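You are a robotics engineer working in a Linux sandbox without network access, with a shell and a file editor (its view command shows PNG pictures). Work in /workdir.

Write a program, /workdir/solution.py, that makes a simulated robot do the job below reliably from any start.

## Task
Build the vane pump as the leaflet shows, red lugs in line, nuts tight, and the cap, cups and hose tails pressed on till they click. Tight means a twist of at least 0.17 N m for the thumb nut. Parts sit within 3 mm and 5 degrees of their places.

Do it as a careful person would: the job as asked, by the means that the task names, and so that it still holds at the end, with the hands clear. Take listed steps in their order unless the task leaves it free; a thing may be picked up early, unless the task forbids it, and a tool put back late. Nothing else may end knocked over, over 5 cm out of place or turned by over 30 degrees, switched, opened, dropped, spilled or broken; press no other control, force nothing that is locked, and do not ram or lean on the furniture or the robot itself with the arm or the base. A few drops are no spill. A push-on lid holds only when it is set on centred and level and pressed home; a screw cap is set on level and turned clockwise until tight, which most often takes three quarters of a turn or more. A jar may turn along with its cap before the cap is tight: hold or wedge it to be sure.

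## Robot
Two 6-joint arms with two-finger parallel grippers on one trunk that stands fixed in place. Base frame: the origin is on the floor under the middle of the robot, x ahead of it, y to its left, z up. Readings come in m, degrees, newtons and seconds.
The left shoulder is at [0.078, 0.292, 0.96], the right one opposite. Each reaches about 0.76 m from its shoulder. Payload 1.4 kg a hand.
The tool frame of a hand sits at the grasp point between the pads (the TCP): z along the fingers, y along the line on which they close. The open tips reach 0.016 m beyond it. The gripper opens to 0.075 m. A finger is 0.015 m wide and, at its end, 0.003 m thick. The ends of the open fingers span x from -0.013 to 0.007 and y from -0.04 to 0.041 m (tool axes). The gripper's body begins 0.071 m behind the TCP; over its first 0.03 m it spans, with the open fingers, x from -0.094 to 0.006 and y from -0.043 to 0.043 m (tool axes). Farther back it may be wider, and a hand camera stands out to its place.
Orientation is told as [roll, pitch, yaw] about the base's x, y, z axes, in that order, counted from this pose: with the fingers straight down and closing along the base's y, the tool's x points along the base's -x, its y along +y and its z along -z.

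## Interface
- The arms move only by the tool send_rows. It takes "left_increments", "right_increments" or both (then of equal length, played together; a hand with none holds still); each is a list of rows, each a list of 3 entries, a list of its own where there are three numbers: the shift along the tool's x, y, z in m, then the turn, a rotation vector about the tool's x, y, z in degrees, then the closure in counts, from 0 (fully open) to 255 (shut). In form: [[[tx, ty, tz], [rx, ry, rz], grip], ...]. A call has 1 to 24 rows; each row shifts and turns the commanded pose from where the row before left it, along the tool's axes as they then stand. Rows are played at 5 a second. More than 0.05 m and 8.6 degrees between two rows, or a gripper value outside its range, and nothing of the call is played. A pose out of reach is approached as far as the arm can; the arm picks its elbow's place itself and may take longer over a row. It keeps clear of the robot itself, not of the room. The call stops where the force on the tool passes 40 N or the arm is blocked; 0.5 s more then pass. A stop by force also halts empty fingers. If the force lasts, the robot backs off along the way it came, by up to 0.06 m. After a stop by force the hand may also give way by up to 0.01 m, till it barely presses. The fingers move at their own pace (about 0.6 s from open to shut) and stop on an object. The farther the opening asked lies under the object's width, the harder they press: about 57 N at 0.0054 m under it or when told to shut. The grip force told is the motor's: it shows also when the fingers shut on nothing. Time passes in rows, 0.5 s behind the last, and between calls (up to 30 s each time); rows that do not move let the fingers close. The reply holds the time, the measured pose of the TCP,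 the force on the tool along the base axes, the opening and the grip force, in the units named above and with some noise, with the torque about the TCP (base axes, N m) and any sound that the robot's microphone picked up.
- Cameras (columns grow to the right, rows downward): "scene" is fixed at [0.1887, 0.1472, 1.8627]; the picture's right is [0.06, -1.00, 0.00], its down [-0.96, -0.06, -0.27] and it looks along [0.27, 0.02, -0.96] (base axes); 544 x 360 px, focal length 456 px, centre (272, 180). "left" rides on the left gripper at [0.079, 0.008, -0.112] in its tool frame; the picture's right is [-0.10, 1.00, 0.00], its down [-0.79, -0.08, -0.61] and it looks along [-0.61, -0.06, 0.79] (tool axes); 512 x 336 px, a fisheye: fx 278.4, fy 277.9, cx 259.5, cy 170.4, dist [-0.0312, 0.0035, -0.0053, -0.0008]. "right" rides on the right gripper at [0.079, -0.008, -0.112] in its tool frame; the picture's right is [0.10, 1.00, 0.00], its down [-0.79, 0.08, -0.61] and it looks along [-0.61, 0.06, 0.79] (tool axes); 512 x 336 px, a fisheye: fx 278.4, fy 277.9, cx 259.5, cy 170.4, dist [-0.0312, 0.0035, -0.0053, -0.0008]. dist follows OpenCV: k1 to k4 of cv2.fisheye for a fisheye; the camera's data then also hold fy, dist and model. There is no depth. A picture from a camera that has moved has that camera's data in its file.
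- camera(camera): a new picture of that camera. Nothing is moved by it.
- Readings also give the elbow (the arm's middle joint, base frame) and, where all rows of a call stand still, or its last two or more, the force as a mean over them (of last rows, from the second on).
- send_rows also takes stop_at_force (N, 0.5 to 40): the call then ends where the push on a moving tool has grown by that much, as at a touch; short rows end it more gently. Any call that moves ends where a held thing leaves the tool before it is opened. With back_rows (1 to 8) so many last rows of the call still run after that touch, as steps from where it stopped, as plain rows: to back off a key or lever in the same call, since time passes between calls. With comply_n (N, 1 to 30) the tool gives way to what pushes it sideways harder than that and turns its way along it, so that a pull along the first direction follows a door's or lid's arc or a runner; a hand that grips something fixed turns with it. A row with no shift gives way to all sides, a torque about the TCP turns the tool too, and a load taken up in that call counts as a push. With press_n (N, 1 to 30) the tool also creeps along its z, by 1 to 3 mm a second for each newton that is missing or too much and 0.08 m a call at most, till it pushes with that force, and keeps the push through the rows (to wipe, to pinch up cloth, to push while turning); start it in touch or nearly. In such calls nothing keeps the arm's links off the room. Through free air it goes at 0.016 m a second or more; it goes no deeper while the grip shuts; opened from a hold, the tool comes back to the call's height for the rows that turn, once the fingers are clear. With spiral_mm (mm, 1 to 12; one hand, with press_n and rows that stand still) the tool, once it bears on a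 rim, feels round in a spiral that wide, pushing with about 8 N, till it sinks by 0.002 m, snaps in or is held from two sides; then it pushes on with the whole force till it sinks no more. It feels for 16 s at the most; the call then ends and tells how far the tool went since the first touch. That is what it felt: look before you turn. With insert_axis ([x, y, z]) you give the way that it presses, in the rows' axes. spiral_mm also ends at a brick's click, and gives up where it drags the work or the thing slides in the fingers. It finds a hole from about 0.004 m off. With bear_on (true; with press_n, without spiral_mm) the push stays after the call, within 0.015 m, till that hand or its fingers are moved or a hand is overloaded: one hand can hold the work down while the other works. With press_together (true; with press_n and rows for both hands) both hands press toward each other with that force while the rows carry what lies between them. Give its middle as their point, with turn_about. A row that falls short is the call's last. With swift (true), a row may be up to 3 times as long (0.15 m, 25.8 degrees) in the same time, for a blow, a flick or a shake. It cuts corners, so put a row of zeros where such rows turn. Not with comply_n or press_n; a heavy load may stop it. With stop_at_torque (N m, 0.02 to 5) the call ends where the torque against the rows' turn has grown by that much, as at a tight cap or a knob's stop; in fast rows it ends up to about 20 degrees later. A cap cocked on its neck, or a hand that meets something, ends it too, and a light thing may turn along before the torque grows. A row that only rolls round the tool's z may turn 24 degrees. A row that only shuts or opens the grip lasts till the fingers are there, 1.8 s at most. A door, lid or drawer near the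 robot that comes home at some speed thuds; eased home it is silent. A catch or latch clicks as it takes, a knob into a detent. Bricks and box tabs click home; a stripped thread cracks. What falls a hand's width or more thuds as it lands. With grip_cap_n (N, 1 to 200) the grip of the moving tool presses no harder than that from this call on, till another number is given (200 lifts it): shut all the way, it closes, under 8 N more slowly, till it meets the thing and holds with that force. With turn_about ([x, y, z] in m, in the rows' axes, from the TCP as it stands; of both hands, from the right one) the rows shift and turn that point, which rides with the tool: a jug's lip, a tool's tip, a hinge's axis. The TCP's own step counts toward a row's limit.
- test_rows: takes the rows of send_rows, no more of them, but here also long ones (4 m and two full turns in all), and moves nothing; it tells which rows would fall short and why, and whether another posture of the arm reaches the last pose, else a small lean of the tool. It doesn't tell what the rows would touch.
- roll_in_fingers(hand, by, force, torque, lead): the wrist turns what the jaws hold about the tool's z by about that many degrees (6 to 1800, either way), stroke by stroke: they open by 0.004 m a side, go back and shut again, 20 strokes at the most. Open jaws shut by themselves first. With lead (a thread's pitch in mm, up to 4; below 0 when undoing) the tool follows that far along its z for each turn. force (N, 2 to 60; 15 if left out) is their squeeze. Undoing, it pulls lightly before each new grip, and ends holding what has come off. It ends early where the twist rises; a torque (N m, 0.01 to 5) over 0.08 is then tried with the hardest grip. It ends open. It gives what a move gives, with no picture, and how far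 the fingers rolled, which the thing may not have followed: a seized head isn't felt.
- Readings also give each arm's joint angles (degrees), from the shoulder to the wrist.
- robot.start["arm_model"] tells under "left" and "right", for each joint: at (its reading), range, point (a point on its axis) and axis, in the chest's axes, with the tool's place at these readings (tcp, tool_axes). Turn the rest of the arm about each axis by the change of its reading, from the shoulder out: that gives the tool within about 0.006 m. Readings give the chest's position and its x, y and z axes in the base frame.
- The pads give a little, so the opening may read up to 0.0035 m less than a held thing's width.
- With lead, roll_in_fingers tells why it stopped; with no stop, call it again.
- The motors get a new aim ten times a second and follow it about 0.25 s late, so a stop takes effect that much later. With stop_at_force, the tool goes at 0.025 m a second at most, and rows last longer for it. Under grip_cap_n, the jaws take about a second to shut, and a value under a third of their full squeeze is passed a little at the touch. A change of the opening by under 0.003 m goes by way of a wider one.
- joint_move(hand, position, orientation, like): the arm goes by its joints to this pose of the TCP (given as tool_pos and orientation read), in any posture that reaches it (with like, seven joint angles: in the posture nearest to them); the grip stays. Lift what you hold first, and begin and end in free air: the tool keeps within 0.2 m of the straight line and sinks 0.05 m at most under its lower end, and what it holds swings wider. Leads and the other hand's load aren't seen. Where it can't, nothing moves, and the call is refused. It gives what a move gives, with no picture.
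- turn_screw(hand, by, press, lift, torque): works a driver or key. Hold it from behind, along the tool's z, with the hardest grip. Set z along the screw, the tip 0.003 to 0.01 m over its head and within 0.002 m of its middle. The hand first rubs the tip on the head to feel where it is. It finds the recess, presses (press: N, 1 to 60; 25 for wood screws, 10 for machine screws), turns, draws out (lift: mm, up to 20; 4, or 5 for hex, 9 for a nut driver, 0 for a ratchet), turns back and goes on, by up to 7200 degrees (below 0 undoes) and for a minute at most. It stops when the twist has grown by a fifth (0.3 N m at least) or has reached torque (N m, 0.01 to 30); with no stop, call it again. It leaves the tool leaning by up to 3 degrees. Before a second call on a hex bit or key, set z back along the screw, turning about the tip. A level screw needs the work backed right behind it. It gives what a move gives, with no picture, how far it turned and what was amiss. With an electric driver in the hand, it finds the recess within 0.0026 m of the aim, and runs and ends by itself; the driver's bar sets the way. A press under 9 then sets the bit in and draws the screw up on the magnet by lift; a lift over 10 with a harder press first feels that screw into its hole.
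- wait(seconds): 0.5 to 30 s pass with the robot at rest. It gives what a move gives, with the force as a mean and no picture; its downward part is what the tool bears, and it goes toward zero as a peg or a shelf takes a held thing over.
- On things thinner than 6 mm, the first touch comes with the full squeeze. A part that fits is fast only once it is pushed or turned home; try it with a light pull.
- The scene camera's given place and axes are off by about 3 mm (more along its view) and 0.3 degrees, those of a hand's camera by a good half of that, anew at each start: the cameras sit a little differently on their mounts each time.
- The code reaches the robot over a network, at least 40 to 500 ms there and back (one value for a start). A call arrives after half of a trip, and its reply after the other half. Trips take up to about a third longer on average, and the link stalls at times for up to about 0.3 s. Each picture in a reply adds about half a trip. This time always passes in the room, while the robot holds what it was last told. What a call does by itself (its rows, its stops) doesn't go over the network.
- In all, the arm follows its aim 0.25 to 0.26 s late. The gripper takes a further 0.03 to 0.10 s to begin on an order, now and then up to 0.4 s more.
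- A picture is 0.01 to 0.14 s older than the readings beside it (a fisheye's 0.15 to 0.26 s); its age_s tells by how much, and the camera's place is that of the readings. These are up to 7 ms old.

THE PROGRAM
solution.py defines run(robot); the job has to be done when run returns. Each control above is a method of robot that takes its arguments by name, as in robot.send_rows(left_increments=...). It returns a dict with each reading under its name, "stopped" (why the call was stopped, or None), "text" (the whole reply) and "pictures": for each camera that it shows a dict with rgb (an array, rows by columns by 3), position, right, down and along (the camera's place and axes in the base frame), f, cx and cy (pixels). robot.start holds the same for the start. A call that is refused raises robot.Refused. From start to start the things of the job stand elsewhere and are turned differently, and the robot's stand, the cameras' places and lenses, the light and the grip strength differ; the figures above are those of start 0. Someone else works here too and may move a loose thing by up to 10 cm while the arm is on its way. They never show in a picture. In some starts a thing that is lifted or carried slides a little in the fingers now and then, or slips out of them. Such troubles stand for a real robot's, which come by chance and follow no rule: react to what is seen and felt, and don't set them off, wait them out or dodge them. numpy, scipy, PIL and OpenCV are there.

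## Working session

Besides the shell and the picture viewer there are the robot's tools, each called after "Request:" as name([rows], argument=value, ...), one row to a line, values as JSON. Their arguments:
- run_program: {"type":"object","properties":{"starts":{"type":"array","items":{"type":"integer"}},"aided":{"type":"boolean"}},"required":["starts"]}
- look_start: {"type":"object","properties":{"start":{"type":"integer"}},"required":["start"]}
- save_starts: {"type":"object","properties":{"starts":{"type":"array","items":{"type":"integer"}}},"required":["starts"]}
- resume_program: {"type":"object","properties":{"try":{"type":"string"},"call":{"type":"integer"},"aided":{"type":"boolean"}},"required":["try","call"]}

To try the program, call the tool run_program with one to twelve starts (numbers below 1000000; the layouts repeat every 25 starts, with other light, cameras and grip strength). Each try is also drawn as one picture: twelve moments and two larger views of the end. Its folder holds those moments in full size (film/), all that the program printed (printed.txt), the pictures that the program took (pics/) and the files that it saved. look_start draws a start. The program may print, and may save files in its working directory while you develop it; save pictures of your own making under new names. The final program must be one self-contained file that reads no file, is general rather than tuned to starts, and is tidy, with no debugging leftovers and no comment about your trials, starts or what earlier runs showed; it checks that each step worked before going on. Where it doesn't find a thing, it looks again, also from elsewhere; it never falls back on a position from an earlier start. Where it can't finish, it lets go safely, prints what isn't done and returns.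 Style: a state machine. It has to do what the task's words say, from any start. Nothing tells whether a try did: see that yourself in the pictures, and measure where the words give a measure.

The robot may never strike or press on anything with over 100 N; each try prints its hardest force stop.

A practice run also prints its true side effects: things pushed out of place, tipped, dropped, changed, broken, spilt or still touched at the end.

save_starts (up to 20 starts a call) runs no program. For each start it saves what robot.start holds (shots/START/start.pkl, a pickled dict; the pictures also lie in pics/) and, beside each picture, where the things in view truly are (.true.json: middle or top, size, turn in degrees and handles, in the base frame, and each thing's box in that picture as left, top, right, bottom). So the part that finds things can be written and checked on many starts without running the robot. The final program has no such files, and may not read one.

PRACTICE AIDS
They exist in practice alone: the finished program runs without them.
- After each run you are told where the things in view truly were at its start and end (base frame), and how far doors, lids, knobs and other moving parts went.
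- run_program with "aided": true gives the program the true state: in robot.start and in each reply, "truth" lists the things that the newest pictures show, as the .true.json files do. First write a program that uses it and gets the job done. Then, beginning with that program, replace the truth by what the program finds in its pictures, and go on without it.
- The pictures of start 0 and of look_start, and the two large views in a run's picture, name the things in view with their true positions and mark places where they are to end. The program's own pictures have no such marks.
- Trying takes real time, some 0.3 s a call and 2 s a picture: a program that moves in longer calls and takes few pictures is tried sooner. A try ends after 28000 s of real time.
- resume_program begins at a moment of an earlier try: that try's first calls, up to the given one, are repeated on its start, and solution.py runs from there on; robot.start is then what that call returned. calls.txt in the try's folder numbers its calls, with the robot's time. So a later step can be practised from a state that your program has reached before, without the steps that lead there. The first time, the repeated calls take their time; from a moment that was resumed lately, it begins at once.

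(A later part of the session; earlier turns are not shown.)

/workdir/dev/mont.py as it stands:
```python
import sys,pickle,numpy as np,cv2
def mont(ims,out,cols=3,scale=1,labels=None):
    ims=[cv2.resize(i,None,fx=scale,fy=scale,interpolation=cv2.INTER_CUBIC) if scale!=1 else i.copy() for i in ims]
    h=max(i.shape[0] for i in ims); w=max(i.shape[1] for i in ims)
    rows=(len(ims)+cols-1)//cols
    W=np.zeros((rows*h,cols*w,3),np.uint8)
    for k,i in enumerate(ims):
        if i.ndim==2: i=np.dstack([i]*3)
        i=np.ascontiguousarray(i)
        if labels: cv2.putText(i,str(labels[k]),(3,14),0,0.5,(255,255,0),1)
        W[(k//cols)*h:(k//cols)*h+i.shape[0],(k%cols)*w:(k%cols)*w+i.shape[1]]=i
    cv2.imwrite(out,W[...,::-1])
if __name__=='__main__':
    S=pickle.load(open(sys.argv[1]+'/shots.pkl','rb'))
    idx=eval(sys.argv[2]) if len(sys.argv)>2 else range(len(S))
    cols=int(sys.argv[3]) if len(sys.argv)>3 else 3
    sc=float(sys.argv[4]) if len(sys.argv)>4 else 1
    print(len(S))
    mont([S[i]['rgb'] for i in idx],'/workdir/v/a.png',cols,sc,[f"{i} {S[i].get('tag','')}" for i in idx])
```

```bash
cd /workdir; cat src/30_parts.py src/40_cal.py src/45_find.py src/50_plan.py
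```

```text
# ---------------------------------------------------------------- the pump and its parts, in mm

DECK, HOUSING, BOLT_CIRCLE, SHAFT_X, WING = 17.4, 51.2, 41.5, -3.5, 88.0
PORT_X, POST_X, POST_SEAT, POST_TOP, STUD_TOP, SHAFT_TOP = -37.5, 14.5, 29.5, 52.0, 98.4, 105.4
STUDS = [flat(a)[:2] * BOLT_CIRCLE for a in (0, 120, 240)]
DOWELS = [flat(a)[:2] * BOLT_CIRCLE for a in (60, -60)]


def base_shape():
    shape = Shape(2.5).prism(rectangle(-65.4, 58.2, -114.8, 114.8), 0, DECK, 0, 0, 0)
    for z in (0, DECK):
        for a, b in (((-65.4, -104), (-65.4, 104)), ((58.2, -104), (58.2, 104)),
                     ((-56, 114.8), (48, 114.8)), ((-56, -114.8), (48, -114.8))):
            shape.line((*a, z), (*b, z))
    shape.cylinder(0, 0, 52, DECK, HOUSING, side=0).prism(rectangle(-55.5, -51.5, -5.8, 5.8), DECK, 50.2)
    for y in (WING, -WING):
        shape.circle(PORT_X, y, 5.1, DECK, dark=1).outline(rectangle(-62.5, -50, y - 13.1, y + 13.1), DECK)
        shape.cylinder(POST_X, y, 19.9, DECK, 23.4, side=0).cylinder(POST_X, y, 13.6, 23.4, POST_SEAT, side=0)
        shape.cylinder(POST_X, y, 3.75, POST_SEAT, POST_TOP, foot=0)
    for hole in DOWELS:
        shape.circle(*hole, 3.9, HOUSING, dark=1)
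    for stud in STUDS:
        shape.cylinder(*stud, 2.85, HOUSING, STUD_TOP, foot=0)
    shape.prism(rectangle(SHAFT_X - 5.3, SHAFT_X + 5.3, -5.3, 5.3), HOUSING, 78.2)
    return shape.cylinder(SHAFT_X, 0, 4.9, 78.2, SHAFT_TOP, foot=0)


def lathe(steps, bore=0.0):
    shape = Shape(1.5)
    for r, z0, z1 in steps:
        shape.cylinder(0, 0, r, z0, z1)
    if bore:
        shape.circle(0, 0, bore, steps[-1][2] - 0.01, dark=1).circle(0, 0, bore, 0.01, dark=1)
    return shape


def rotor_shape():
    shape = Shape(2).cylinder(0, 0, 28.5, 0, 30).outline(rectangle(-5.6, 5.6, -5.6, 5.6), 30, dark=1)
    for R in (turn("z", a) for a in range(0, 360, 90)):
        shape.line(R @ [11.1, -2.8, 30], R @ [11.1, 2.8, 30], 1, R[:, 0])
        for sign in (1, -1):
            shape.line(R @ [11.1, 2.8 * sign, 30], R @ [28, 2.8 * sign, 30], 1, -sign * R[:, 1])
    return shape


def ring_shape():
    shape = Shape(2.5).cylinder(0, 0, 50, 0, 30, bore=(0, 0, 33)).circle(0, 0, 33, 30).circle(0, 0, 33, 0, 0.5)
    for holes, r in ((STUDS, 3.4), (DOWELS, 4.4)):
        for hole in holes:
            shape.circle(*hole, r, 30, dark=1)
    return shape.prism(rectangle(-55.7, -49.5, -5.8, 5.8), 0, 29.3)


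def plate_shape():
    shape = Shape(2.5).cylinder(0, 0, 50, 0, 8).cylinder(SHAFT_X, 0, 18.6, 8, 19.7).circle(SHAFT_X, 0, 15.7, 19.7)
    for hole in STUDS:
        shape.circle(*hole, 3.2, 8, dark=1)
    return shape.prism(rectangle(-55.7, -49.5, -5.8, 5.8), 0, 7.3)


def holder_shape():
    return Shape(2.5).prism(rectangle(-18, 18, -67.7, 67.7), 0, 17)


def rack_shape():
    shape = Shape(2.5).prism(rectangle(-41.8, 41.8, -98, 98), 0, 17)
    for y, r in ((78, 4.4), (34, 4.4), (-18, 5.1), (-70, 5.1)):
        shape.circle(22, y, r, 17, 2.0, dark=1)
    for y in (70, 14, -42):
        shape.cylinder(-22, y, 2.4, 17, 27, 0, 0, 0)
    return shape


PAD = np.array([-1.0, 0.0, 7.0]) * MM


class Kind:
    """A sort of part. A grip is a point between the pads, the fingers' heading and the width there."""

    def __init__(self, name, shape, grips, period=0, flips=False, tumbles=True, weight=0.3):
        self.name, self.shape, self.period, self.flips, self.weight = name, shape, period, flips, weight
        self.squeeze = 35.0 if weight < 1 else 55.0
        self.points = np.concatenate(list(shape.pieces()))
        self.height, self.radius = self.points[:, 2].max(), np.hypot(*self.points[:, :2].T).max()
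        over = pose(UP * self.height, turn("y", 180))
        turns = [pose(R=turn("z", a)) for a in range(0, 360, period or 15)]
        self.symmetries = np.array(turns + [over @ T for T in turns if flips])
        self.rests = [np.eye(4)] + [over] * (tumbles and not flips)
        if tumbles:
            self.rests.append(pose([0, self.height / 2, self.points[:, 1].max()], turn("x", 90)))
        leans = range(-170, 181, 10) if tumbles else range(-30, 61, 10)
        self.grasps = np.array([pose(np.array(point) * MM, hand_axes(yaw, lean)) @ pose(-PAD)
                                for point, yaw, _ in grips for lean in leans])
        self.widths = np.repeat([width for _, _, width in grips], len(leans))


def round_kind(name, steps, bore, station, width, **options):
    return Kind(name, lathe(steps, bore), [((0, 0, station), 0, width)], **options)


DOWEL = round_kind("dowel pin", [(3.9, 0, 28)], 0, 23, 7.8, flips=True)
NUT = round_kind("thumb nut", [(5.9, 0, 12.2), (11, 12.2, 24)], 3.1, 19, 22)
FILTER = round_kind("felt filter", [(11, 0, 26)], 4.4, 20, 22, flips=True)
CAP = round_kind("bearing cap", [(22.5, 0, 22), (11, 22, 35)], 0, 32, 22)
CUP = round_kind("filter cup", [(17.5, 0, 41)], 0, 30, 35)
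BLUE_TAIL, RED_TAIL = (round_kind(colour + " hose tail", [(4.8, 0, 12), (10, 12, 26), (4.4, 26, 43)], 0, 22, 20)
                       for colour in ("blue", "red"))
BEARING = Kind("ball bearing", lathe([(15, 0, 8.6)], 5.1).circle(0, 0, 12.3, 8.6).circle(0, 0, 7.75, 8.6),
               [((0, 0, 9), 0, 30)], tumbles=False)
VANE = Kind("carbon vane", Shape(1.5).prism(rectangle(-8.4, 8.4, -2.4, 2.4), 0, 29),
            [((x, 0, 25), 0, 4.8) for x in (0, -4, 4)] + [((0, 0, 25), 90, 16.8)], 180, flips=True)
ROTOR = Kind("slotted rotor", rotor_shape(), [((0, 0, 23), yaw, 57) for yaw in range(0, 90, 15)], 90, tumbles=False,
             weight=4.7)
RING = Kind("cylinder ring", ring_shape(), [((*flat(a)[:2] * BOLT_CIRCLE, 22), a + side, 17)
                                            for a in range(0, 360, 15) if abs(a - 180) > 15 for side in (90, -90)],
            360, tumbles=False, weight=3.5)
PLATE = Kind("end plate", plate_shape(), [((SHAFT_X, 0, 17), yaw, 37.2) for yaw in range(0, 360, 15)], 360,
             tumbles=False, weight=1.8)


# ---------------------------------------------------------------- learning where the hands truly are

class Calibration:
    """Finds the pump's place and both arms' misreadings from the hand cameras' views of the pump."""

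    SIZES = np.r_[FLAW_SIZES, 0.1, 0.1, 0.1, 0.3, 0.3, 0.4]
    EACH = len(SIZES)

    def __init__(self, arms, pump):
        self.arms, self.views = arms, []
        self.prior = np.r_[np.tile(np.r_[USUAL_FLAWS, np.zeros(6)], 2), pump[:2, 3] / MM, heading(pump[:, 0])]
        self.firmness = np.diag(np.r_[self.SIZES, self.SIZES, 50, 50, 10] ** -2.0)
        self.values, self.covariance = self.prior.copy(), np.linalg.inv(self.firmness)

    def pump_of(self, values):
        return pose([values[-3] * MM, values[-2] * MM, TABLE], turn("z", values[-1]))

    @property
    def pump(self):
        return self.pump_of(self.values)

    def share_of(self, arm, values):
        """An arm's flaws and its camera's place."""
        own = values[self.EACH * self.arms.index(arm):][:self.EACH]
        return own[:-6], twisted(arm.first_mount, own[-6:], arm.first_mount[:3, 3])

    def seen_pump(self, arm, q, values):
        """The pump's pose in the camera's axes."""
        flaws, mount = self.share_of(arm, values)
        return inverse(flawed_pose(arm.side, q, flaws) @ mount) @ self.pump_of(values)

    def linearised(self, arm, reading):
        q, first = joint_angles(arm.side, reading), self.EACH * self.arms.index(arm)
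        here, rates = self.seen_pump(arm, q, self.values), np.zeros((6, len(self.values)))
        for i in [*range(first, first + self.EACH), -3, -2, -1]:
            moved = self.seen_pump(arm, q, self.values + 0.01 * np.eye(len(self.values))[i])
            rates[:, i] = twist_between(here, moved, np.zeros(3)) / 0.01
        return here, rates

    def doubt(self, picture):
        """Covariance of the pump's pose about the camera, as this picture will show it."""
        rates, axes = self.linearised(picture.arm, picture.reading)[1], np.kron(np.eye(2), picture.eye[:3, :3])
        return axes @ rates @ self.covariance @ rates.T @ axes.T + spread([0.25] * 3, [1.0] * 3)

    def add(self, picture, fit):
        axes = np.kron(np.eye(2), picture.eye[:3, :3])
        noise = axes.T @ np.linalg.inv(fit.information) @ axes * 4 + spread([0.07] * 3, [0.3] * 3)
        self.views.append({"arm": picture.arm, "reading": picture.reading, "weight": np.linalg.inv(noise),
                           "seen": inverse(picture.eye) @ fit.pose, "at": self.values + 99})
        for _ in range(3):
            self.solve()
        for arm in self.arms:
            arm.errors, arm.mount = self.share_of(arm, self.values)

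    def learn(self, picture, shape, blockers=()):
        """Fits the pump's shape to a picture and takes that in; None where it is not seen well."""
        picture.arm.place(picture)
        if share_shown(picture, shape, self.pump) < 0.3:
            return None
        fit = locate(picture, shape, self.pump, self.doubt(picture), blockers)
        if fit.support < 0.6:
            return None
        self.add(picture, fit)
        return fit

    def solve(self):
        firmness, pull = self.firmness.copy(), self.firmness @ (self.prior - self.values)
        for view in self.views:
            if np.abs(view["at"] - self.values).max() > 2:
                here, view["rates"] = self.linearised(view["arm"], view["reading"])
                view["at"], view["miss"] = self.values, twist_between(here, view["seen"], np.zeros(3))
                view.setdefault("fresh", True)
            miss = view["miss"] - view["rates"] @ (self.values - view["at"])
            trust = 1.0 if view["fresh"] else 1 / (1 + miss @ view["weight"] @ miss / 25)
            view["fresh"] = False
            firmness += trust * view["rates"].T @ view["weight"] @ view["rates"]
            pull += trust * view["rates"].T @ view["weight"] @ miss
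        self.covariance = np.linalg.inv(firmness)
        self.values = self.values + self.covariance @ pull


def locate(picture, shape, expected, doubt, blockers=()):
    """The best fit of a large shape whose pose about the camera is in doubt by this covariance."""
    eye = picture.eye[:3, 3]
    loose = math.sqrt(np.diag(doubt)[:3].max()) + math.sqrt(np.diag(doubt)[3:].max()) / 4
    starts = [(1.0, expected)]
    if loose > 0.8:
        turns = (0,) if loose < 1.5 else (-5, -2.5, 0, 2.5, 5)
        starts = [found for a in turns for found in best_shifts(
            picture, shape, turned_about(expected, turn("z", a), expected[:3, 3]), min(50, int(15 * loose)), blockers,
            blur=1.5)]
    starts = sorted(starts, key=lambda found: -found[0])[:3]
    fits = [Fit(picture, shape, expected, doubt * 4, eye, start, blockers, 6) for _, start in starts]
    return Fit(picture, shape, expected, doubt * 16, eye, max(fits, key=lambda fit: fit.support).pose, blockers)


# ---------------------------------------------------------------- finding the pump

CELL = 4 * MM
BENCH = np.stack(np.meshgrid(np.arange(0.14, 0.92, CELL), np.arange(-0.66, 0.80, CELL), [TABLE], indexing="ij"), -1)[:, :, 0]


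def on_bench(picture, image, z=TABLE):
    """An image laid on the bench's grid, and where the picture shows that grid."""
    pixels = picture.project(BENCH + UP * (z - TABLE))
    return read(image, pixels), picture.shows(pixels)


def learn_wood(arm, pictures):
    """Takes the bench's colour in this arm's camera as the measure of all other colours."""
    within_reach = np.linalg.norm(BENCH[..., :2] - [0.5, 0], axis=-1) < 0.4
    own = [picture for picture in pictures if picture.arm is arm]
    colours = np.concatenate([rgb[shown & within_reach] for rgb, shown in (on_bench(p, p.rgb) for p in own)])
    arm.wood = arm.wood + own[0].hues_of(np.median(colours, 0))
    for picture in own:
        arm.place(picture)


def pump_guesses(pictures):
    """Poses at which the pump's blue base may lie, the likeliest first."""
    blue, seen = np.zeros(BENCH.shape[:2], np.float32), np.ones(BENCH.shape[:2], np.float32)
    for picture in pictures:
        colours, shown = on_bench(picture, picture.rgb, TABLE + DECK * MM)
        blue += shown * (np.abs(picture.hues_of(colours) - [0.76, 0, -0.2]) < [0.15, 0.1, 0.6]).all(-1)
        seen += shown
    guesses = []
    for yaw in range(-90, 90, 10):
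        local = np.abs(np.moveaxis(np.mgrid[-40:41, -40:41], 0, -1) * CELL / MM @ turn("z", yaw)[:2, :2])
        deck = (local < [62, 115]).all(-1) * 2.0 - (local < [85, 138]).all(-1)
        score = cv2.filter2D(blue / seen, -1, deck)
        guesses.append((score.max(), yaw, BENCH[np.unravel_index(score.argmax(), score.shape)]))
    return [pose(middle, turn("z", yaw + half)) for _, yaw, middle in sorted(guesses, key=lambda g: -g[0])[:3]
            for half in (0, 180)]


def share_shown(picture, shape, T):
    return picture.shows(picture.project(carry(T, shape.samples(UP)[0]))).mean()


def find_pump(arms, pictures):
    """A calibration from all these pictures, or None where they do not show the pump."""
    shape, tried = base_shape(), []
    for rank, guess in itertools.product(range(3), pump_guesses(pictures)):
        picture = sorted(pictures, key=lambda p: -share_shown(p, shape, guess) ** 2 / math.dist(p.eye[:3, 3], guess[:3, 3]))[rank]
        tried.append((locate(picture, shape, guess, spread([3] * 3, [15] * 3)), picture))
        if tried[-1][0].support > 0.72:
            break
    fit, first = max(tried, key=lambda entry: entry[0].support)
    if fit.support < 0.55:
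        return None
    calibration = Calibration(arms, fit.pose)
    calibration.add(first, fit)
    near = [p for p in pictures if p is not first and math.dist(p.eye[:3, 3], fit.pose[:3, 3]) < 0.48]
    near.sort(key=lambda p: math.dist(p.eye[:3, 3], fit.pose[:3, 3]) / max(share_shown(p, shape, fit.pose), 0.01))
    for _ in range(2):
        near = [picture for picture in near if not calibration.learn(picture, shape)]
    return calibration


# ---------------------------------------------------------------- room for the hand

class Relief:
    """Heights over the bench on a millimetre grid, widened sideways by each of four margins."""

    MARGINS, CORNER, SIZE = (1, 3, 7, 14), np.array([0.0, -0.8, TABLE]), (1050, 1700)

    def __init__(self, solids):
        self.layers = np.zeros((len(self.MARGINS), *self.SIZE), np.uint8)
        pieces = [(carry(T, piece) - self.CORNER) / MM for shape, T in solids for piece in shape.pieces()]
        for piece in sorted(pieces, key=lambda piece: piece[:, 2].max()):
            hull = cv2.convexHull(np.round(piece[:, [1, 0]] * 8).astype(np.int32))
            top = int(np.clip(round(piece[:, 2].max()), 0, 255))
            for layer, margin in zip(self.layers, self.MARGINS):
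                cv2.fillConvexPoly(layer, hull, top, shift=3)
                cv2.polylines(layer, [hull], True, top, 2 * margin, shift=3)

    def depths(self, poses, points):
        """For each margin and pose, how many mm the deepest of these points lies under the relief."""
        R, offset = np.float32(poses[:, :3, :3]), np.float32((poses[:, :3, 3:] - self.CORNER[:, None]) / MM)
        x, y, z = np.moveaxis(R @ np.float32(points.T / MM) + offset, 1, 0)
        cells = (np.clip(x + 0.5, 0, self.SIZE[0] - 1).astype(np.int32) * self.SIZE[1]
                 + np.clip(y + 0.5, 0, self.SIZE[1] - 1).astype(np.int32))
        return np.array([(layer.ravel()[cells] - z).max(1) for layer in self.layers])


def box_points(xs, ys, zs, spacing):
    axes = [np.linspace(a, b, math.ceil((b - a) / spacing) + 1) for a, b in (xs, ys, zs)]
    grid = np.stack(np.meshgrid(*axes), -1).reshape(-1, 3)
    return grid[((grid == grid.min(0)) | (grid == grid.max(0))).any(1)]


@functools.lru_cache(maxsize=None)
def hand_points(side, opening):
    """Points on the outside of the hand, in the tool's frame."""
    finger = [(x, y, 14.05 - 0.367 * x) for x in (-6.4, -2, 3, 7.5) for y in (0, 3)]
    for z in (*range(10, -30, -5), *range(-32, -70, -8)):
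        back, thickness = -6.4 + 0.675 * (z - 16.4), np.interp(z, [-62, -50, -12, 12], [26, 23.5, 7.7, 3])
        finger += list(box_points((back, 8), (0, thickness), (z, z), 6 if z > -30 else 9))
    parts = [finger_points(finger, sign, opening) for sign in (1, -1)]
    parts += [box_points((-94, 8), (-46, 46), (-112, -68), 13), box_points((-86, 0), (-42, 42), (-205, -125), 21),
              box_points((63, 95), (-17, 17), (-132, -98), 12) + [0, 8 * SIGN[side], 0],
              box_points((16, 56), (-15, 15), (-130, -112), 15)]
    return np.concatenate(parts) * MM


def tool_costs(arm, relief, tools, openings, most_lift, lift_cost):
    """How awkward each of these tool poses is, and by how many mm it must be raised to be clear."""
    costs, lifts = np.full(len(tools), np.inf), np.zeros(len(tools))
    level = np.flatnonzero((np.abs(tools[:, 2, 1]) < 0.2) & (tools[:, 2, 2] < -0.4))
    q, above = arm.rough_joints(tools[level]), tools[level]
    above[:, 2, 3] += 0.04
    room = np.minimum(joint_room(q), joint_room(arm.rough_joints(above)))
    lean = np.degrees(np.arctan2(-tools[level, 2, 0], -tools[level, 2, 2]))
    strain = (((lean - 15) / 30) ** 2 + ((q[:, 4] - 90) / 45) ** 2 + (q[:, 5] / 110) ** 2
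              + np.maximum(1 - room / 15, 0) ** 2 * 2 + np.maximum(1 - (q[:, 2] - LOWEST[2]) / 35, 0) ** 2 * 2)
    for opening in np.unique(openings[level]):
        chosen = (openings[level] == opening) & (room > 0)
        needs = np.maximum(relief.depths(tools[level[chosen]], hand_points(arm.side, opening)) + 0.5, 0)
        options = np.where(needs <= most_lift, needs * lift_cost + [[5], [2], [0.6], [0]], np.inf)
        costs[level[chosen]] = strain[chosen] + options.min(0)
        lifts[level[chosen]] = np.take_along_axis(needs, options.argmin(0)[None], 0)[0]
    return costs, lifts


# ---------------------------------------------------------------- choosing grasps

def opening_for(width, gap):
    return np.minimum(np.round(width + 2 * gap), 75)


def ways_to_hold(arm, relief, kind, T, grasps, openings, most_lift=4.0, lift_cost=0.5):
    """For each grasp of a part at pose T, the best of its like poses: costs, poses of the part and lifts."""
    like = T @ kind.symmetries
    tools = (like[:, None] @ grasps).reshape(-1, 4, 4)
    found = tool_costs(arm, relief, tools, np.tile(openings, len(like)), most_lift, lift_cost)
    costs, lifts = (values.reshape(len(like), -1) for values in found)
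    best, each = costs.argmin(0), np.arange(len(grasps))
    return costs[best, each], like[best], lifts[best, each]
```

```bash
cd /workdir; cat dev/load.py dev/lib1.py dev/ds.py dev/ss.py; cat solution.py
```

```text
import glob,sys,types
def load(upto='99'):
    m=types.ModuleType('sol'); sys.modules['sol']=m
    for f in sorted(glob.glob('/workdir/src/*.py')):
        if f.split('/')[-1][:2]<=upto: exec(compile(open(f).read(),f,'exec'),m.__dict__)
    return m
load()
import sys
import load; from sol import *
import pickle,time
np.set_printoptions(linewidth=220,suppress=True,precision=2)
class Tap:
    """records pictures and truth"""
    def __init__(s,robot): s.r=robot; s.start=robot.start; s.Refused=robot.Refused; s.truth=[]; s.n=0
    def __getattr__(s,n):
        def f(**k):
            x=getattr(s.r,n)(**k); s.n+=1
            if n=='camera': s.last=x
            if not hasattr(Tap,'f'): Tap.f=open('trace.txt','w',buffering=1)
            Tap.f.write('%d %s %s\n%s\n'%(s.n,n,{a:(len(b) if 'incr' in a else b) for a,b in k.items()},'' if n=='camera' else x['text']))
            if x.get('truth'): s.truth=x['truth']
            return x
        return f
def park(a): return a.travel(pose([0.27,0.37*SIGN[a.side],1.0],hand_axes(10*SIGN[a.side],10)))
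SURVEY={'left':[(0.27,0.12,-6,0),(0.40,0.12,0,-10),(0.52,0.16,12,-15),(0.52,0.40,12,5),(0.40,0.42,0,0),(0.27,0.40,-6,0)],
 'right':[(0.27,-0.10,-6,0),(0.40,-0.10,0,0),(0.51,-0.13,12,15),(0.52,-0.33,12,0),(0.40,-0.33,0,0),(0.27,-0.33,-6,0)]}
def look_at(arm,point,yaw,lean,dist,up=0.22,roll=0):
    R=hand_axes(yaw,lean)@turn('x',roll); E=pose(R=R)@arm.mount
    return pose(point-E[:3,3]-E[:3,:3]@unit(np.array([0,-up,1.]))*dist,R)
def begin(robot,keep=None):
    arms=[Arm(robot,h) for h in SIGN]; pics=[]
    for a in arms:
        a.find_mount(robot.start['pictures'][a.side]); a.grip=255; park(a)
    for a in arms:
        for x,y,lean,yaw in SURVEY[a.side]:
            a.travel(pose([x,y,0.925],hand_axes(yaw,lean)),rest=2); pics.append(a.picture())
            if keep is not None: keep(pics[-1],'survey')
        park(a)
    sh=base_shape()
    for a in arms: learn_wood(a,pics)
    C=find_pump(arms,pics)
    def learn(q):
        P=C.pump; f=C.learn(q,sh); print('  cal',q.arm.side,f and '%.2f %d'%(f.support,f.seen),f and twist_between(P,f.pose,q.tool[:3,3]))
    for a in arms:
        tgt=C.pump[:3,3]+UP*0.03; az=heading(tgt-arm_axis(a.side))
        for off,lean0 in ((-65,0),(0,25),(65,0)):
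            c=[(abs(o-off)/30+abs(l-lean0)/10+d*20,look_at(a,tgt,az+o,l,d)) for o in (off,off*.75,off*.5) for l in (0,10,20,30) for d in (0.24,0.27,0.3,0.34)]
            c=[(k,T) for k,T in c if joint_room(a.joints_for(T))>2 and T[2,3]>0.885 and T[0,3]>0.24 and (T@a.mount)[0,3]>0.2]
            if not c: print('no view',a.side,off); continue
            a.travel(min(c,key=lambda x:x[0])[1],rest=2); q=a.picture(); pics.append(q); learn(q)
            if keep is not None: keep(q,'cal')
        park(a)
    for q in pics: q.arm.place(q)
    print('pump',C.values[-3:])
    return arms,C,pics
def dump(L,C,name='data.pkl',**k):
    out=[]
    for p,tag,data,truth,w in L:
        p.arm.place(p); out.append(dict(data=data,tag=tag,truth=truth,eye=p.eye,tool=p.tool,reading=p.reading,wood=p.wood,side=p.arm.side,width=w))
    pickle.dump(dict(views=out,pump=C.pump,errors=[a.errors for a in C.arms],mounts=[a.mount for a in C.arms],**k),open(name,'wb'))
def view(v):
    p=Picture(v['data']); p.eye=v['eye']; p.tool=v['tool']; p.tag=v['tag']; p.side=v['side']; p.wood=v.get('wood',p.wood)
    for piece in gripper_outlines(v['side'],v['width']): p.hide(carry(p.tool,piece*MM),3)
    return p
def truths(views):
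    T=[]
    for v in views:
        for t in v['truth'] or []:
            if not any(o['name']==t['name'] and np.hypot(*(np.array(o['centre'])-t['centre'])[:2])<0.004 for o in T): T.append(t)
    return T

def logged(f):
    def run(robot):
        out=sys.stdout; sys.stdout=open('log.txt','w',buffering=1); t=time.time()
        try: f(robot)
        except Exception:
            import traceback; traceback.print_exc(file=sys.stdout); traceback.print_exc(file=out)
        pickle.dump(LAGS,open('lags.pkl','wb')); print('real',time.time()-t); sys.stdout=out
    return run
def save_state(name,*objs):
    import io
    class P(pickle.Pickler):
        def persistent_id(s,o): return 'robot' if isinstance(o,Tap) else None
    with open(name,'wb') as f: P(f).dump(objs)
def load_state(name,robot):
    class U(pickle.Unpickler):
        def persistent_load(s,i): return robot
    return U(open(name,'rb')).load()

_play=Arm.play
LAGS=[]
def _p(a,aims,grip=None,**o):
    q0=joint_angles(a.side,a.reading); a0=joint_angles(a.side,a.aim); ok=_play(a,aims,grip,**o)
    LAGS.append(dict(side=a.side,q0=q0,a0=a0,aims=joint_angles(a.side,np.array(aims)),q=joint_angles(a.side,a.reading),ok=ok,o=o,force=a.force,width=a.width)); return ok
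Arm.play=_p
from lib1 import *
from mont import mont
def path(s): return '/workdir/runs/%s_start%d'%('013' if s<2 else '014' if s<14 else '015',s)
def get(s):
    D=pickle.load(open(path(s)+'/data2.pkl','rb')); D['pics']=[view(v) for v in D['views']]; D['T']=truths(D['views']); return D
def ortho(pics,k=2):
    G=np.stack(np.meshgrid(np.arange(0.88,0.16,-k*MM),np.arange(0.72,-0.62,-k*MM),[TABLE+.004],indexing='ij'),-1)[:,:,0]
    best=np.full(G.shape[:2],-1.); im=np.zeros((*G.shape[:2],3),np.uint8)
    for p in pics:
        px=p.project(G); d=p.eye[:3,3]-G; q=np.where(p.shows(px),d[...,2]/np.linalg.norm(d,axis=-1),-2); m=q>best; im[m]=read(p.rgb,px)[m]; best[m]=q[m]
    return im
if __name__=='__main__':
    ims=[];idx=eval(sys.argv[1]) if 0 else None
    import sys
    idx=eval(sys.argv[1])
    for s in idx: ims.append(ortho(get(s)['pics'][:12]))
    mont(ims,'/workdir/v/a.png',3,1,list(idx))
import sys,glob,cv2,numpy as np
from mont import mont
d=sys.argv[1] if sys.argv[1]!='.' else sorted(glob.glob('/workdir/runs/*'))[-1]
if not d.startswith('/'): d=glob.glob('/workdir/runs/'+d+'*')[0]
idx=eval(sys.argv[2]); cols=int(sys.argv[3]) if len(sys.argv)>3 else 4; sc=float(sys.argv[4]) if len(sys.argv)>4 else 0.75
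box=eval(sys.argv[5]) if len(sys.argv)>5 else (270,0,790,520)
mont([cv2.resize(cv2.imread(d+'/s%03d.jpg'%i)[box[1]:box[3],box[0]:box[2],::-1],None,fx=sc,fy=sc,interpolation=cv2.INTER_AREA) for i in idx],'/workdir/v/a.png',cols)
import sys,os; sys.path.insert(0,'/workdir/dev')
from e2 import *
@logged
def run(robot):
    r=Tap(robot); w=fresh(r); w.__class__=W3; r.n=43
    for k in (18,19,14,16,15,17):
        seat=SEATS[k]; w.fetch(seat); keep(w,'h%d'%k); z0=w.z0=w.enter(w.w,seat,drag=.6); assert z0 is not None
        w.sink(w.w,seat,z0-seat.entry+w.lift,tries=1)
        if seat.kind is not FILTER: press(w,seat)
        w.let_go()
```

```bash
cd /workdir; cat dev/e1.py dev/e2.py
```

```text
"""shared bits of the aided experiments"""
from lib1 import *
KINDS={k.name:k for k in (DOWEL,NUT,FILTER,CAP,CUP,BLUE_TAIL,RED_TAIL,BEARING,VANE,ROTOR,RING,PLATE)}
def at(x,y,z,yaw=0): return pose(np.array([x,y,z])*MM,turn('z',yaw))
class Thing:
    def __init__(s,kind,T): s.kind,s.pose=kind,T
def things_of(T):
    return [Thing(KINDS[t['name']],pose([*t['centre'][:2],t['foot_top_z'][0]],turn('z',(t['yaw']+90*(t['name'] in('cylinder ring','end plate')))*bool(KINDS[t['name']].period)))) for t in T if t['name'] in KINDS and not t['tilt']]
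def off(arm,T): return twist_between(T,arm.pose,T[:3,3])[3:]
def settle(arm,T,tol=0.5,tries=4,pace=8):
    for k in range(tries):
        arm.move(T,pace); e=off(arm,T); print('     settle',k,e)
        if np.hypot(*e[:2])<tol and abs(e[2])<2*tol: break
from ba import draw
SHOTS=[]
def shot(p,items,tag):
    im=cv2.resize(p.rgb,None,fx=2,fy=2,interpolation=cv2.INTER_CUBIC)
    for sh,T in items:
        for u in p.project(carry(T,visible_edges(p,sh,T)[0])): cv2.circle(im,(int((u[0]+.5)*32),int((u[1]+.5)*32)),9,(0,255,0),-1,cv2.LINE_AA,4)
    cv2.putText(im,'%d %s'%(len(SHOTS),tag),(280,30),0,0.8,(255,255,0),2); cv2.imwrite('s%03d.jpg'%len(SHOTS),im[...,::-1]); SHOTS.append(tag)
def joined(solids,frame):
    out=Shape(2.5)
    return out
class W:
    def __init__(s,r,arms,C,things):
        s.r,s.arms,s.C,s.things=r,arms,C,things; s.base=base_shape(); s.fitted=[]; s.extra=[]
        V=[t for t in things if t.kind is VANE]
        if len(V)==4: s.extra.append((holder_shape(),pose([*np.mean([v.pose[:2,3] for v in V],0),TABLE],V[0].pose[:3,:3])))
    def solids(s,but=None): return [(s.base,s.C.pump)]+[(k.shape,s.C.pump@S) for k,S in s.fitted]+[(t.kind.shape,t.pose) for t in s.things if t is not but]+s.extra
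    def plan(s,kind,seat,most):
        best=[]
        for t in [t for t in s.things if t.kind is kind]:
            R=Relief(s.solids(t))
            for a in s.arms:
                c1,l1,u1=ways_to_hold(a,R,kind,t.pose,kind.grasps,opening_for(kind.widths,7),4,0.5)
                c2,l2,u2=ways_to_hold(a,R,kind,s.C.pump@seat,kind.grasps,opening_for(kind.widths,2.5),most,0.1)
                k=(c1+c2).argmin(); best.append((c1[k]+c2[k],t,a,l1[k],shifted(l1[k]@kind.grasps[k],UP*u1[k]*MM),kind.widths[k],l2[k],u2[k]))
        return min(best,key=lambda b:b[0])
    def look(s,a,t,loose,reach,tag):
        p=a.picture(); cov=spread([.3,.3,3 if t.kind.period else .01],[loose,loose,min(loose,1.2)])
        fits=[Fit(p,t.kind.shape,t.pose,cov,None,T,s.extra) for _,T in (best_shifts(p,t.kind.shape,t.pose,reach,s.extra,count=3) if reach else [(0,None)])]
        f=max(fits,key=lambda f:f.support-0.02*f.surprise); print('   look',tag,'%.2f %d'%(f.support,f.seen),twist_between(t.pose,f.pose,t.pose[:3,3])); shot(p,[(t.kind.shape,f.pose)],tag)
        t.pose=pose(f.pose[:3,3],turn('z',heading(f.pose[:,0])))
    def held(s,a,kind,H,p,loose,tag):
        T=p.tool@H; cov=spread(np.array([.7,3,1.5 if kind.period else .7])*loose,np.array([1.2,.4,1.2])*loose,p.tool[:3,:3])
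        f=Fit(p,kind.shape,T,cov,carry(p.tool,PAD),reach=6); print('   held',tag,'%.2f %d'%(f.support,f.seen),np.kron(np.eye(2),p.tool[:3,:3].T)@twist_between(T,f.pose,carry(p.tool,PAD)))
        return inverse(p.tool)@f.pose
    def pick(s,t,a,like,T,w):
        t.pose=like; G=inverse(like)@T; op=opening_for(w,7)
        a.travel(shifted(T,UP*0.05),grip=255*(1-op/75)); s.look(a,t,4,14,'hover')
        for h in (0.02,0): a.move(shifted(t.pose@G,UP*h),10); print('   off',off(a,shifted(t.pose@G,UP*h)))
        s.look(a,t,1.0,0,'at'); P=a.pose; print('   miss',off(a,t.pose@G))
        a.open_to(0,grip_cap_n=t.kind.squeeze); print('   closed %.1f %.1f'%(a.width,a.squeeze),off(a,P))
        H=inverse(a.pose)@t.pose; H[1,3]-=carry(H,carry(G,PAD))[1]
        a.move(shifted(a.pose,UP*0.04),10); p=a.picture(); H=s.held(a,t.kind,H,p,1,'lifted'); shot(p,[(t.kind.shape,p.tool@H)],'held'); s.things.remove(t)
        return H
    def sight(s,a,kind,H,tag='over'):
        p=a.picture(); H=s.held(a,kind,H,p,0.6,tag); B=[(k.shape,s.C.pump@S) for k,S in s.fitted]+[(kind.shape,p.tool@H)]
        f=locate(p,s.base,s.C.pump,s.C.doubt(p)*4,B); print('   pump %.2f %d'%(f.support,f.seen),twist_between(s.C.pump,f.pose,p.tool[:3,3])); shot(p,[(kind.shape,p.tool@H),(s.base,f.pose)],tag)
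        return H,f.pose
    def truth(s,kind,seat):
        P=s.C.pump@seat; c=carry(P,UP*kind.height/2); L=[t for t in s.r.truth if t['name']==kind.name]
        if L: t=min(L,key=lambda t:math.dist(t['centre'],c)); print('   TRUTH',(np.array(t['centre'])-c)/MM,'foot %.0f'%((t['foot_top_z'][0]-TABLE)/MM),'tilt',t['tilt'],'yaw',t['yaw'])
def said(a): return ' / '.join(l for l in a.reply['text'].split('\n') if not l.startswith(('left','right','chest','time')))
def jac(side,q):
    T=tool_pose(side,q); return np.array([twist_between(T,tool_pose(side,q+d),T[:3,3]) for d in np.eye(6)*0.01]).T/0.01*np.r_[[1]*3,[MM*180/math.pi]*3][:,None]
def fresh(r,name='/workdir/runs/019_start21/state.pkl'):
    arms,C,T=load_state(name,r)
    for a in arms: a.sag=a.strain=np.array([0,0,-.2,0,0,0]); a.weight=0; a.load_point=np.zeros(3)
    return W(r,arms,C,things_of(T))

def flatten(kind,T): return pose(T[:3,3],turn('z',heading(T[:,0])))
class W2(W):
    def near(s,T,but=None): return [(sh,P) for sh,P in s.solids(but) if math.dist(P[:2,3],T[:2,3])<0.2]
    def look(s,a,t,cov,reach,tag):
        p=a.picture(); B=s.near(t.pose,t); c=carry(t.pose,UP*t.kind.height/2)
        fits=[Fit(p,t.kind.shape,t.pose,cov,c,T,B) for _,T in (best_shifts(p,t.kind.shape,t.pose,reach,B,count=3) if reach else [(0,None)])]
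        f=max(fits,key=lambda f:f.support-0.02*f.surprise); print('   look',tag,'%.2f %d'%(f.support,f.seen),twist_between(t.pose,f.pose,c)[2:],'sd',np.diag(f.doubt)[3:]**.5); shot(p,[(t.kind.shape,f.pose)],tag)
        t.pose=flatten(t.kind,f.pose); return f.doubt
    def pick(s,t,a,like,T,w):
        t.pose=like; G=inverse(like)@T; op=opening_for(w,7); R=Relief(s.solids())
        a.travel(shifted(T,UP*0.05),R,grip=255*(1-op/75)); cov=s.look(a,t,spread([.3,.3,3 if t.kind.period else .01],[4,4,1.5]),14,'hover')
        a.move(t.pose@G,10)
        s.look(a,t,cov+spread([.1,.1,.1*bool(t.kind.period)],[.4]*3),0,'at'); P=a.pose; print('   miss',off(a,t.pose@G)); a.ease(); print('   eased',off(a,P))
        a.open_to(0,grip_cap_n=t.kind.squeeze); print('   closed %.1f %.1f'%(a.width,a.squeeze),off(a,P))
        H=inverse(a.pose)@t.pose; H[1,3]-=carry(H,carry(G,PAD))[1]; sag=a.sag; X=shifted(a.pose,UP*0.04); a.weight=t.kind.weight; a.load_point=carry(H,UP*t.kind.height/2)
        a.move(X,10); print('   lifted',off(a,X),a.force,(a.sag-sag)/.6); p=a.picture(); H=s.held(a,t.kind,H,p,1,'lifted'); shot(p,[(t.kind.shape,p.tool@H)],'held'); s.things.remove(t)
        return H
    def work_in(s,a,kind,H,goal,entry,release,N=6):
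        E=goal@inverse(H); ahead=unit(np.cross(E[:3,1],UP)); side=np.cross(UP,ahead); R=np.stack([ahead,side,UP],1)
        def rel(): return (a.pose@H-goal)[:3,3]@R/MM
        def pt(x,y,z,yaw=0): return a.joints_for(shifted(turned_about(E,turn('z',yaw),goal[:3,3]),R@[x,y,z]*MM))
        a.move(shifted(E,UP*(entry+7)*MM),7); print('   above',rel()-[0,0,entry],twist_between(goal,a.pose@H,goal[:3,3])[:3])
        a.reach([pt(0,0,entry+z) for z in (4,2,0,0)],pushes=downward([0,0,1,3])); print('   touch',rel()-[0,0,entry],a.force); top=min(rel()[2],entry+3); top=max(top,entry-1); stuck=0
        for k in range(14):
            x,y,z=rel(); inside=z<top-3
            if z<release+1.5 or stuck>=3: break
            if inside:
                amp=1+stuck; yaw=(1+1.5*stuck)*bool(kind.period)
                rows=[pt(x+amp*math.cos(u),y+amp*math.sin(u),max(z-i*.8,release-1),yaw*math.sin(u)) for i,u in enumerate(np.arange(8)*math.pi/4)]+[pt(x,y,max(z-6.4,release-1))]
                a.reach(rows,1,pushes=downward(N+2*stuck)); stuck=stuck+1 if rel()[2]>z-1 else 0
            else:
                y0=[0,.9,-.9,1.8,-1.8,0,2.7,-2.7][k%8]; amp=5+min(k,4)*.7; yaw=[0,1,-1,2,-2][k%5]*bool(kind.period)*.6
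                rows=[pt(amp*u,y0+v,z,yaw) for u,v in zip((0,-.5,-1,-1,-.6,-.2,.2,.6,1,1,.6,.2,0),[0,0,0,0,-.3,-.3,-.3,-.3,-.3,.3,.3,.3,0])]
                a.reach(rows,1,pushes=downward(N))
            print('   in ' if inside else '   rub',rel(),a.force,a.stopped or '')
        a.ease(); print('   eased',rel(),twist_between(goal,a.pose@H,goal[:3,3])[:3])
        return rel()
    def fit(s,kind,seat,entry,most,release=True):
        C=s.C; cost,t,a,like,G,wd,goal,lift=s.plan(kind,seat,most); print('##',kind.name,'%.1f'%cost,a.side,a.joints_for(G).round(),'lift %.1f'%lift,'call',s.r.n,'t',a.reply['time'])
        if getattr(s,'busy',a) is not a: park(s.busy)
        s.busy=a; H=s.pick(t,a,like,G,wd); S=inverse(C.pump)@goal
        a.travel(shifted(goal@inverse(H),UP*(entry+18)*MM),Relief(s.solids()),carry(H,kind.points)); H,P=s.sight(a,kind,H)
        s.work_in(a,kind,H,P@S,entry,lift); s.last=(a,kind,seat,H,P,S,wd)
        if release: s.let_go()
    def let_go(s):
        a,kind,seat,H,P,S,wd=s.last
        a.weight=0; a.ease(); a.open_to(wd+5); a.move(shifted(a.pose,UP*0.04),10); p=a.picture(); shot(p,[(kind.shape,P@S)],'after'); s.truth(kind,seat); s.fitted.append((kind,seat))
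    def save(s,name): save_state(name+'.pkl',s); print('saved',name,'at',s.r.n)
SEQ=[(DOWEL,at(*h,40),HOUSING-40,6) for h in DOWELS]+[(ROTOR,at(SHAFT_X,0,HOUSING),SHAFT_TOP-HOUSING,12),(RING,at(0,0,HOUSING),STUD_TOP-HOUSING,18)]
SEQ+=[(VANE,at(*(flat(a)[:2]*19.8+[SHAFT_X,0]),HOUSING,a),30,18) for a in (0,90,180,270)]+[(PLATE,at(0,0,81.2),SHAFT_TOP-81.2,5)]
from e1 import *
class Seat:
    def __init__(s,kind,place,mouth,sense,tilt,most,pivots=None,lows=None,turn=0):
        s.kind,s.place,s.entry,s.sense,s.tilt,s.most,s.lows,s.turn=kind,place,mouth-place[2,3]/MM,sense,tilt,most,lows,turn
        s.pivots=pivots or [place[:2,3]/MM]
SEATS=[Seat(DOWEL,at(*h,40),HOUSING,1,8,6) for h in DOWELS]+[Seat(ROTOR,at(SHAFT_X,0,HOUSING),SHAFT_TOP,-1,6,12,turn=5),Seat(RING,at(0,0,HOUSING),STUD_TOP,-1,6,18,STUDS,[0,120,240],turn=3)]
SEATS+=[Seat(VANE,at(*(flat(a)[:2]*19.8+[SHAFT_X,0]),HOUSING,a),81.2,1,8,18,lows=[a+125,a-125],turn=2) for a in (0,90,180,270)]+[Seat(PLATE,at(0,0,81.2),SHAFT_TOP,-1,5,5,[np.array([SHAFT_X,0])],turn=3)]
SEATS+=[Seat(NUT,at(*h,89.2),STUD_TOP,-1,8,2) for h in STUDS]+[Seat(BEARING,at(SHAFT_X,0,92),SHAFT_TOP,-1,6,11),Seat(CAP,at(SHAFT_X,0,89.2),100.9,-1,6,2)]
SEATS+=[Seat(FILTER,at(POST_X,y,POST_SEAT),POST_TOP,-1,8,8) for y in (WING,-WING)]+[Seat(CUP,at(POST_X,y,23.4),55.5,-1,6,2) for y in (WING,-WING)]
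SEATS+=[Seat(k,at(PORT_X,y,5.4),DECK,1,8,2) for k,y in ((BLUE_TAIL,WING),(RED_TAIL,-WING))]
class Way:
    """rows relative to a held part's entry pose"""
    def __init__(s,a,H,goal,pivot,low): s.a,s.H,s.goal,s.pivot,s.low=a,H,goal,pivot,low; s.R=np.stack([low,np.cross(UP,low),UP],1); s.E=goal@inverse(H)
    def tool(s,x,y,z,tilt=0,yaw=0,roll=0): return shifted(turned_about(s.E,from_rotvec(s.R@np.radians([roll,tilt,0]))@turn('z',yaw),s.pivot),s.R@[x,y,z]*MM)
    def q(s,*p,**k): return s.a.joints_for(s.tool(*p,**k))
    def push(s,N,F=0,point=None):
        f=s.low*F-UP*N; return np.r_[np.cross((s.pivot if point is None else point)-s.E[:3,3],f),f]
    def now(s):
        t=twist_between(s.E,s.a.pose,s.pivot); return np.r_[t[3:]@s.R,(t[:3]@s.R)[[1,2,0]]]
class W3(W2):
    def way(s,a,seat,H,P,S):
        goal=shifted(P@S,UP*seat.entry*MM); R=Relief(s.solids()); az=-SIGN[a.side]*a.joints_for(goal@inverse(H))[0]; ways=[]
        lows=[heading(P[:,0])+l for l in seat.lows] if seat.lows else [az+d for d in range(0,360,45)]
        for k,l in enumerate(lows):
            w=Way(a,H,goal,carry(P,np.r_[seat.pivots[k%len(seat.pivots)],S[2,3]/MM+seat.entry]*MM),flat(l))
            T=np.array([w.tool(x,0,0,seat.tilt) for x in (-4,4)]); c=tool_costs(a,R,T,np.full(2,round(a.width)),0,0)[0].max()
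            ways.append((min(c,99)+abs(wrap(l-az-180))/120,wrap(l-az),w))
        c,l,w=min(ways,key=lambda x:x[0]); print('   way %.1f low %.0f'%(c,l)); return w
    def enter(s,w,seat,N=3,half=3,drag=.8):
        a=w.a; z0=0; sg=seat.sense; tilt=seat.tilt; dip=4*math.sin(math.radians(tilt))
        for k,y in enumerate((0,0,2.5,-2.5,0,4,-4)):
            x=-sg*half; n=w.now()
            rows=[w.q(n[0],n[1],h) for h in np.arange(n[2]+7,z0+12,7)]+[w.q(x,y,z0+h,tilt*f) for h,f in ((14,.5),(12,1),(8,1),(5,1),(3,1),(1.5,1),(dip,1))]
            a.reach(rows,0,pushes=[w.push(0)]*(len(rows)-1)+[w.push(N*.8)]); l=w.now()
            if l[2]>-5: z0=l[2]-dip
            a.reach([w.q(sg*u,y,z0+dip,tilt) for u in np.linspace(-half,half,6)[1:]],0,pushes=[w.push(N,sg*drag*N*f) for f in (.5,.8,1,1,1)]); m=w.now()
            a.reach([w.q(sg*half*f,y,z0,tilt*f) for f in (.66,.33,0)]+[w.q(0,y,z0+h) for h in (-1,-2)],0,pushes=[w.push(N,sg*drag*N*f) for f in (.8,.6,.4,0,0)]); e=w.now()
            print('   try',k,l[:4],m[:4],e,a.stopped or '')
            if np.hypot(*e[:2])<6 and (e[2]<z0-2.5 or len(seat.pivots)>1 and s.sink(w,seat,z0-8,2)): return z0
    def sink(s,w,seat,depth,tries=4,N=4,slack=0):
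        a=w.a; stuck=0; mid=carry(w.goal,[0,0,0]); yaw=0
        while True:
            x,y,z=w.now()[:3]
            if z<depth+1.5: return True
            if stuck and z<depth+slack: return True
            if stuck>=tries: return False
            amp=1+.7*stuck; ph=np.arange(1,9)*math.pi/4
            rows=[w.q(x,y,max(z-(i+1)*(.5 if stuck else 1.5),depth-1),amp*math.cos(u)*(i<7),yaw+seat.turn*min(1+.5*stuck,2)*math.sin(u)*(1 if stuck else .3),amp*math.sin(u)) for i,u in enumerate(ph)]
            a.reach(rows,0,pushes=w.push(N+1.5*stuck,0,mid)); n=w.now(); stuck=stuck+1 if n[2]>z-1.5 else 0; print('   sink',n,a.force)
            if n[2]<z-1.5: yaw=n[4]
    def fetch(s,seat):
        C=s.C; kind=seat.kind; cost,t,a,like,G,wd,goal,lift=s.plan(kind,seat.place,seat.most); print('##',kind.name,'%.1f'%cost,a.side,a.joints_for(G).round(),'lift %.1f'%lift,'call',s.r.n,'t',a.reply['time'])
        assert cost<1e3
        if getattr(s,'busy',a) is not a: park(s.busy)
        s.busy=a; H=s.pick(t,a,like,G,wd); S=inverse(C.pump)@goal; assert a.width>wd-4
        a.travel(shifted(goal@inverse(H),UP*(seat.entry+18)*MM),Relief(s.solids()),carry(H,kind.points)); H,P=s.sight(a,kind,H); print('   q',a.joints.round())
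        s.last=(a,kind,seat.place,H,P,S,wd); s.lift=lift; s.w=s.way(a,seat,H,P,S)
    def put(s,seat):
        z0=s.z0=s.enter(s.w,seat); assert z0 is not None
        ok=s.sink(s.w,seat,z0-seat.entry+s.lift,slack=6 if s.lift>5 else 3); s.w.a.ease(); n=s.w.now(); print('   done',ok,n,'over seat %.1f'%(n[2]-z0+seat.entry)); return ok
    def pick(s,t,a,like,T,w):
        t.pose=like; G=inverse(like)@T; op=opening_for(w,7); R=Relief(s.solids())
        a.travel(shifted(T,UP*0.04),R,grip=255*(1-op/75)); cov=s.look(a,t,spread([.3,.3,3 if t.kind.period else .01],[4,4,1.5]),14,'hover')
        for k in range(4):
            a.move(t.pose@G,10,rest=2); e=off(a,t.pose@G); print('   at',e)
            if np.hypot(*e[:2])<2 and abs(e[2])<2: break
        s.look(a,t,cov+spread([.1,.1,.1*bool(t.kind.period)],[.4]*3),0,'at'); P=a.pose; a.ease()
        a.open_to(0,grip_cap_n=t.kind.squeeze); print('   closed %.1f %.1f'%(a.width,a.squeeze),off(a,P))
        H=inverse(a.pose)@t.pose; H[1,3]-=carry(H,carry(G,PAD))[1]; sag=a.sag; X=shifted(a.pose,UP*0.04); a.weight=t.kind.weight; a.load_point=carry(H,UP*t.kind.height/2)
        a.move(X,10); p=a.picture(); H=s.held(a,t.kind,H,p,1,'lifted'); shot(p,[(t.kind.shape,p.tool@H)],'held'); s.things.remove(t)
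        return H
def resume(r,name):
    w=load_state(name,r)[0]; w.__class__=W3; r.n=w.n
    for t in w.things: t.kind=KINDS[t.kind.name]
    return w
def keep(w,name): w.n=w.r.n; w.save(name)
def screw(w,y,seat,A=60,strokes=20,look=True,cap=40):
    a=y.a; c=y.now()[:3]; a.weight=0
    def arc(t0,t1,z): return [y.q(c[0],c[1],z,0,u) for u in np.linspace(t0,t1,math.ceil(abs(t1-t0)/8)+1)[1:]]
    for k in range(strokes):
        n=y.now(); a.reach(arc(n[4],-A,n[2]),0,pushes=y.push(2)); n=y.now(); tq=a.torque[2]; lag=twist_between(a.aim,a.reading,a.reading[:3,3])[2]
        print('   turn',k,n,'tq %.2f lag %.2f'%(tq,lag),a.force,said(a)[40:],'t',a.reply['time'])
        a.ease(); a.open_to(30)
        if look: p=a.picture(); w.truth(NUT,seat.place)
        if n[4]>-A+1.5 and k>1: return
        a.reach(arc(n[4],A,n[2]+.5),1); m=y.now(); a.open_to(0,grip_cap_n=cap); print('     back',m[:3],y.now()[:3],a.width,a.squeeze)
def wobble(y,c,Ax,Ay,per,cycles):
    a=y.a; E=y.tool(*c); side=unit(E[:3,1]*[1,1,0]); fore=np.cross(side,UP)
    ph=np.arange(1,per*cycles+1)*2*math.pi/per
    a.reach([a.joints_for(shifted(E,(fore*Ax*np.cos(u)+side*Ay*np.sin(u))*MM)) for u in ph],0,pushes=np.zeros(6))
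def press(w,seat):
    y=w.w; a=y.a; a.open_to(0,grip_cap_n=200)
    for N in (6,10,14,18,22,26,30):
        n=y.now(); a.reach([y.q(n[0],n[1],n[2])]*2,0,pushes=[y.push(N-2),y.push(N)]); print('    press',N,y.now(),a.force,said(a))
        if 'click' in said(a): break
    n=y.now(); a.reach([y.q(n[0],n[1],n[2]+1)]*2,0,pushes=[y.push(N/2),y.push(1)]); print('    light',y.now(),'over seat %.1f'%(y.now()[2]-w.z0+seat.entry))
```

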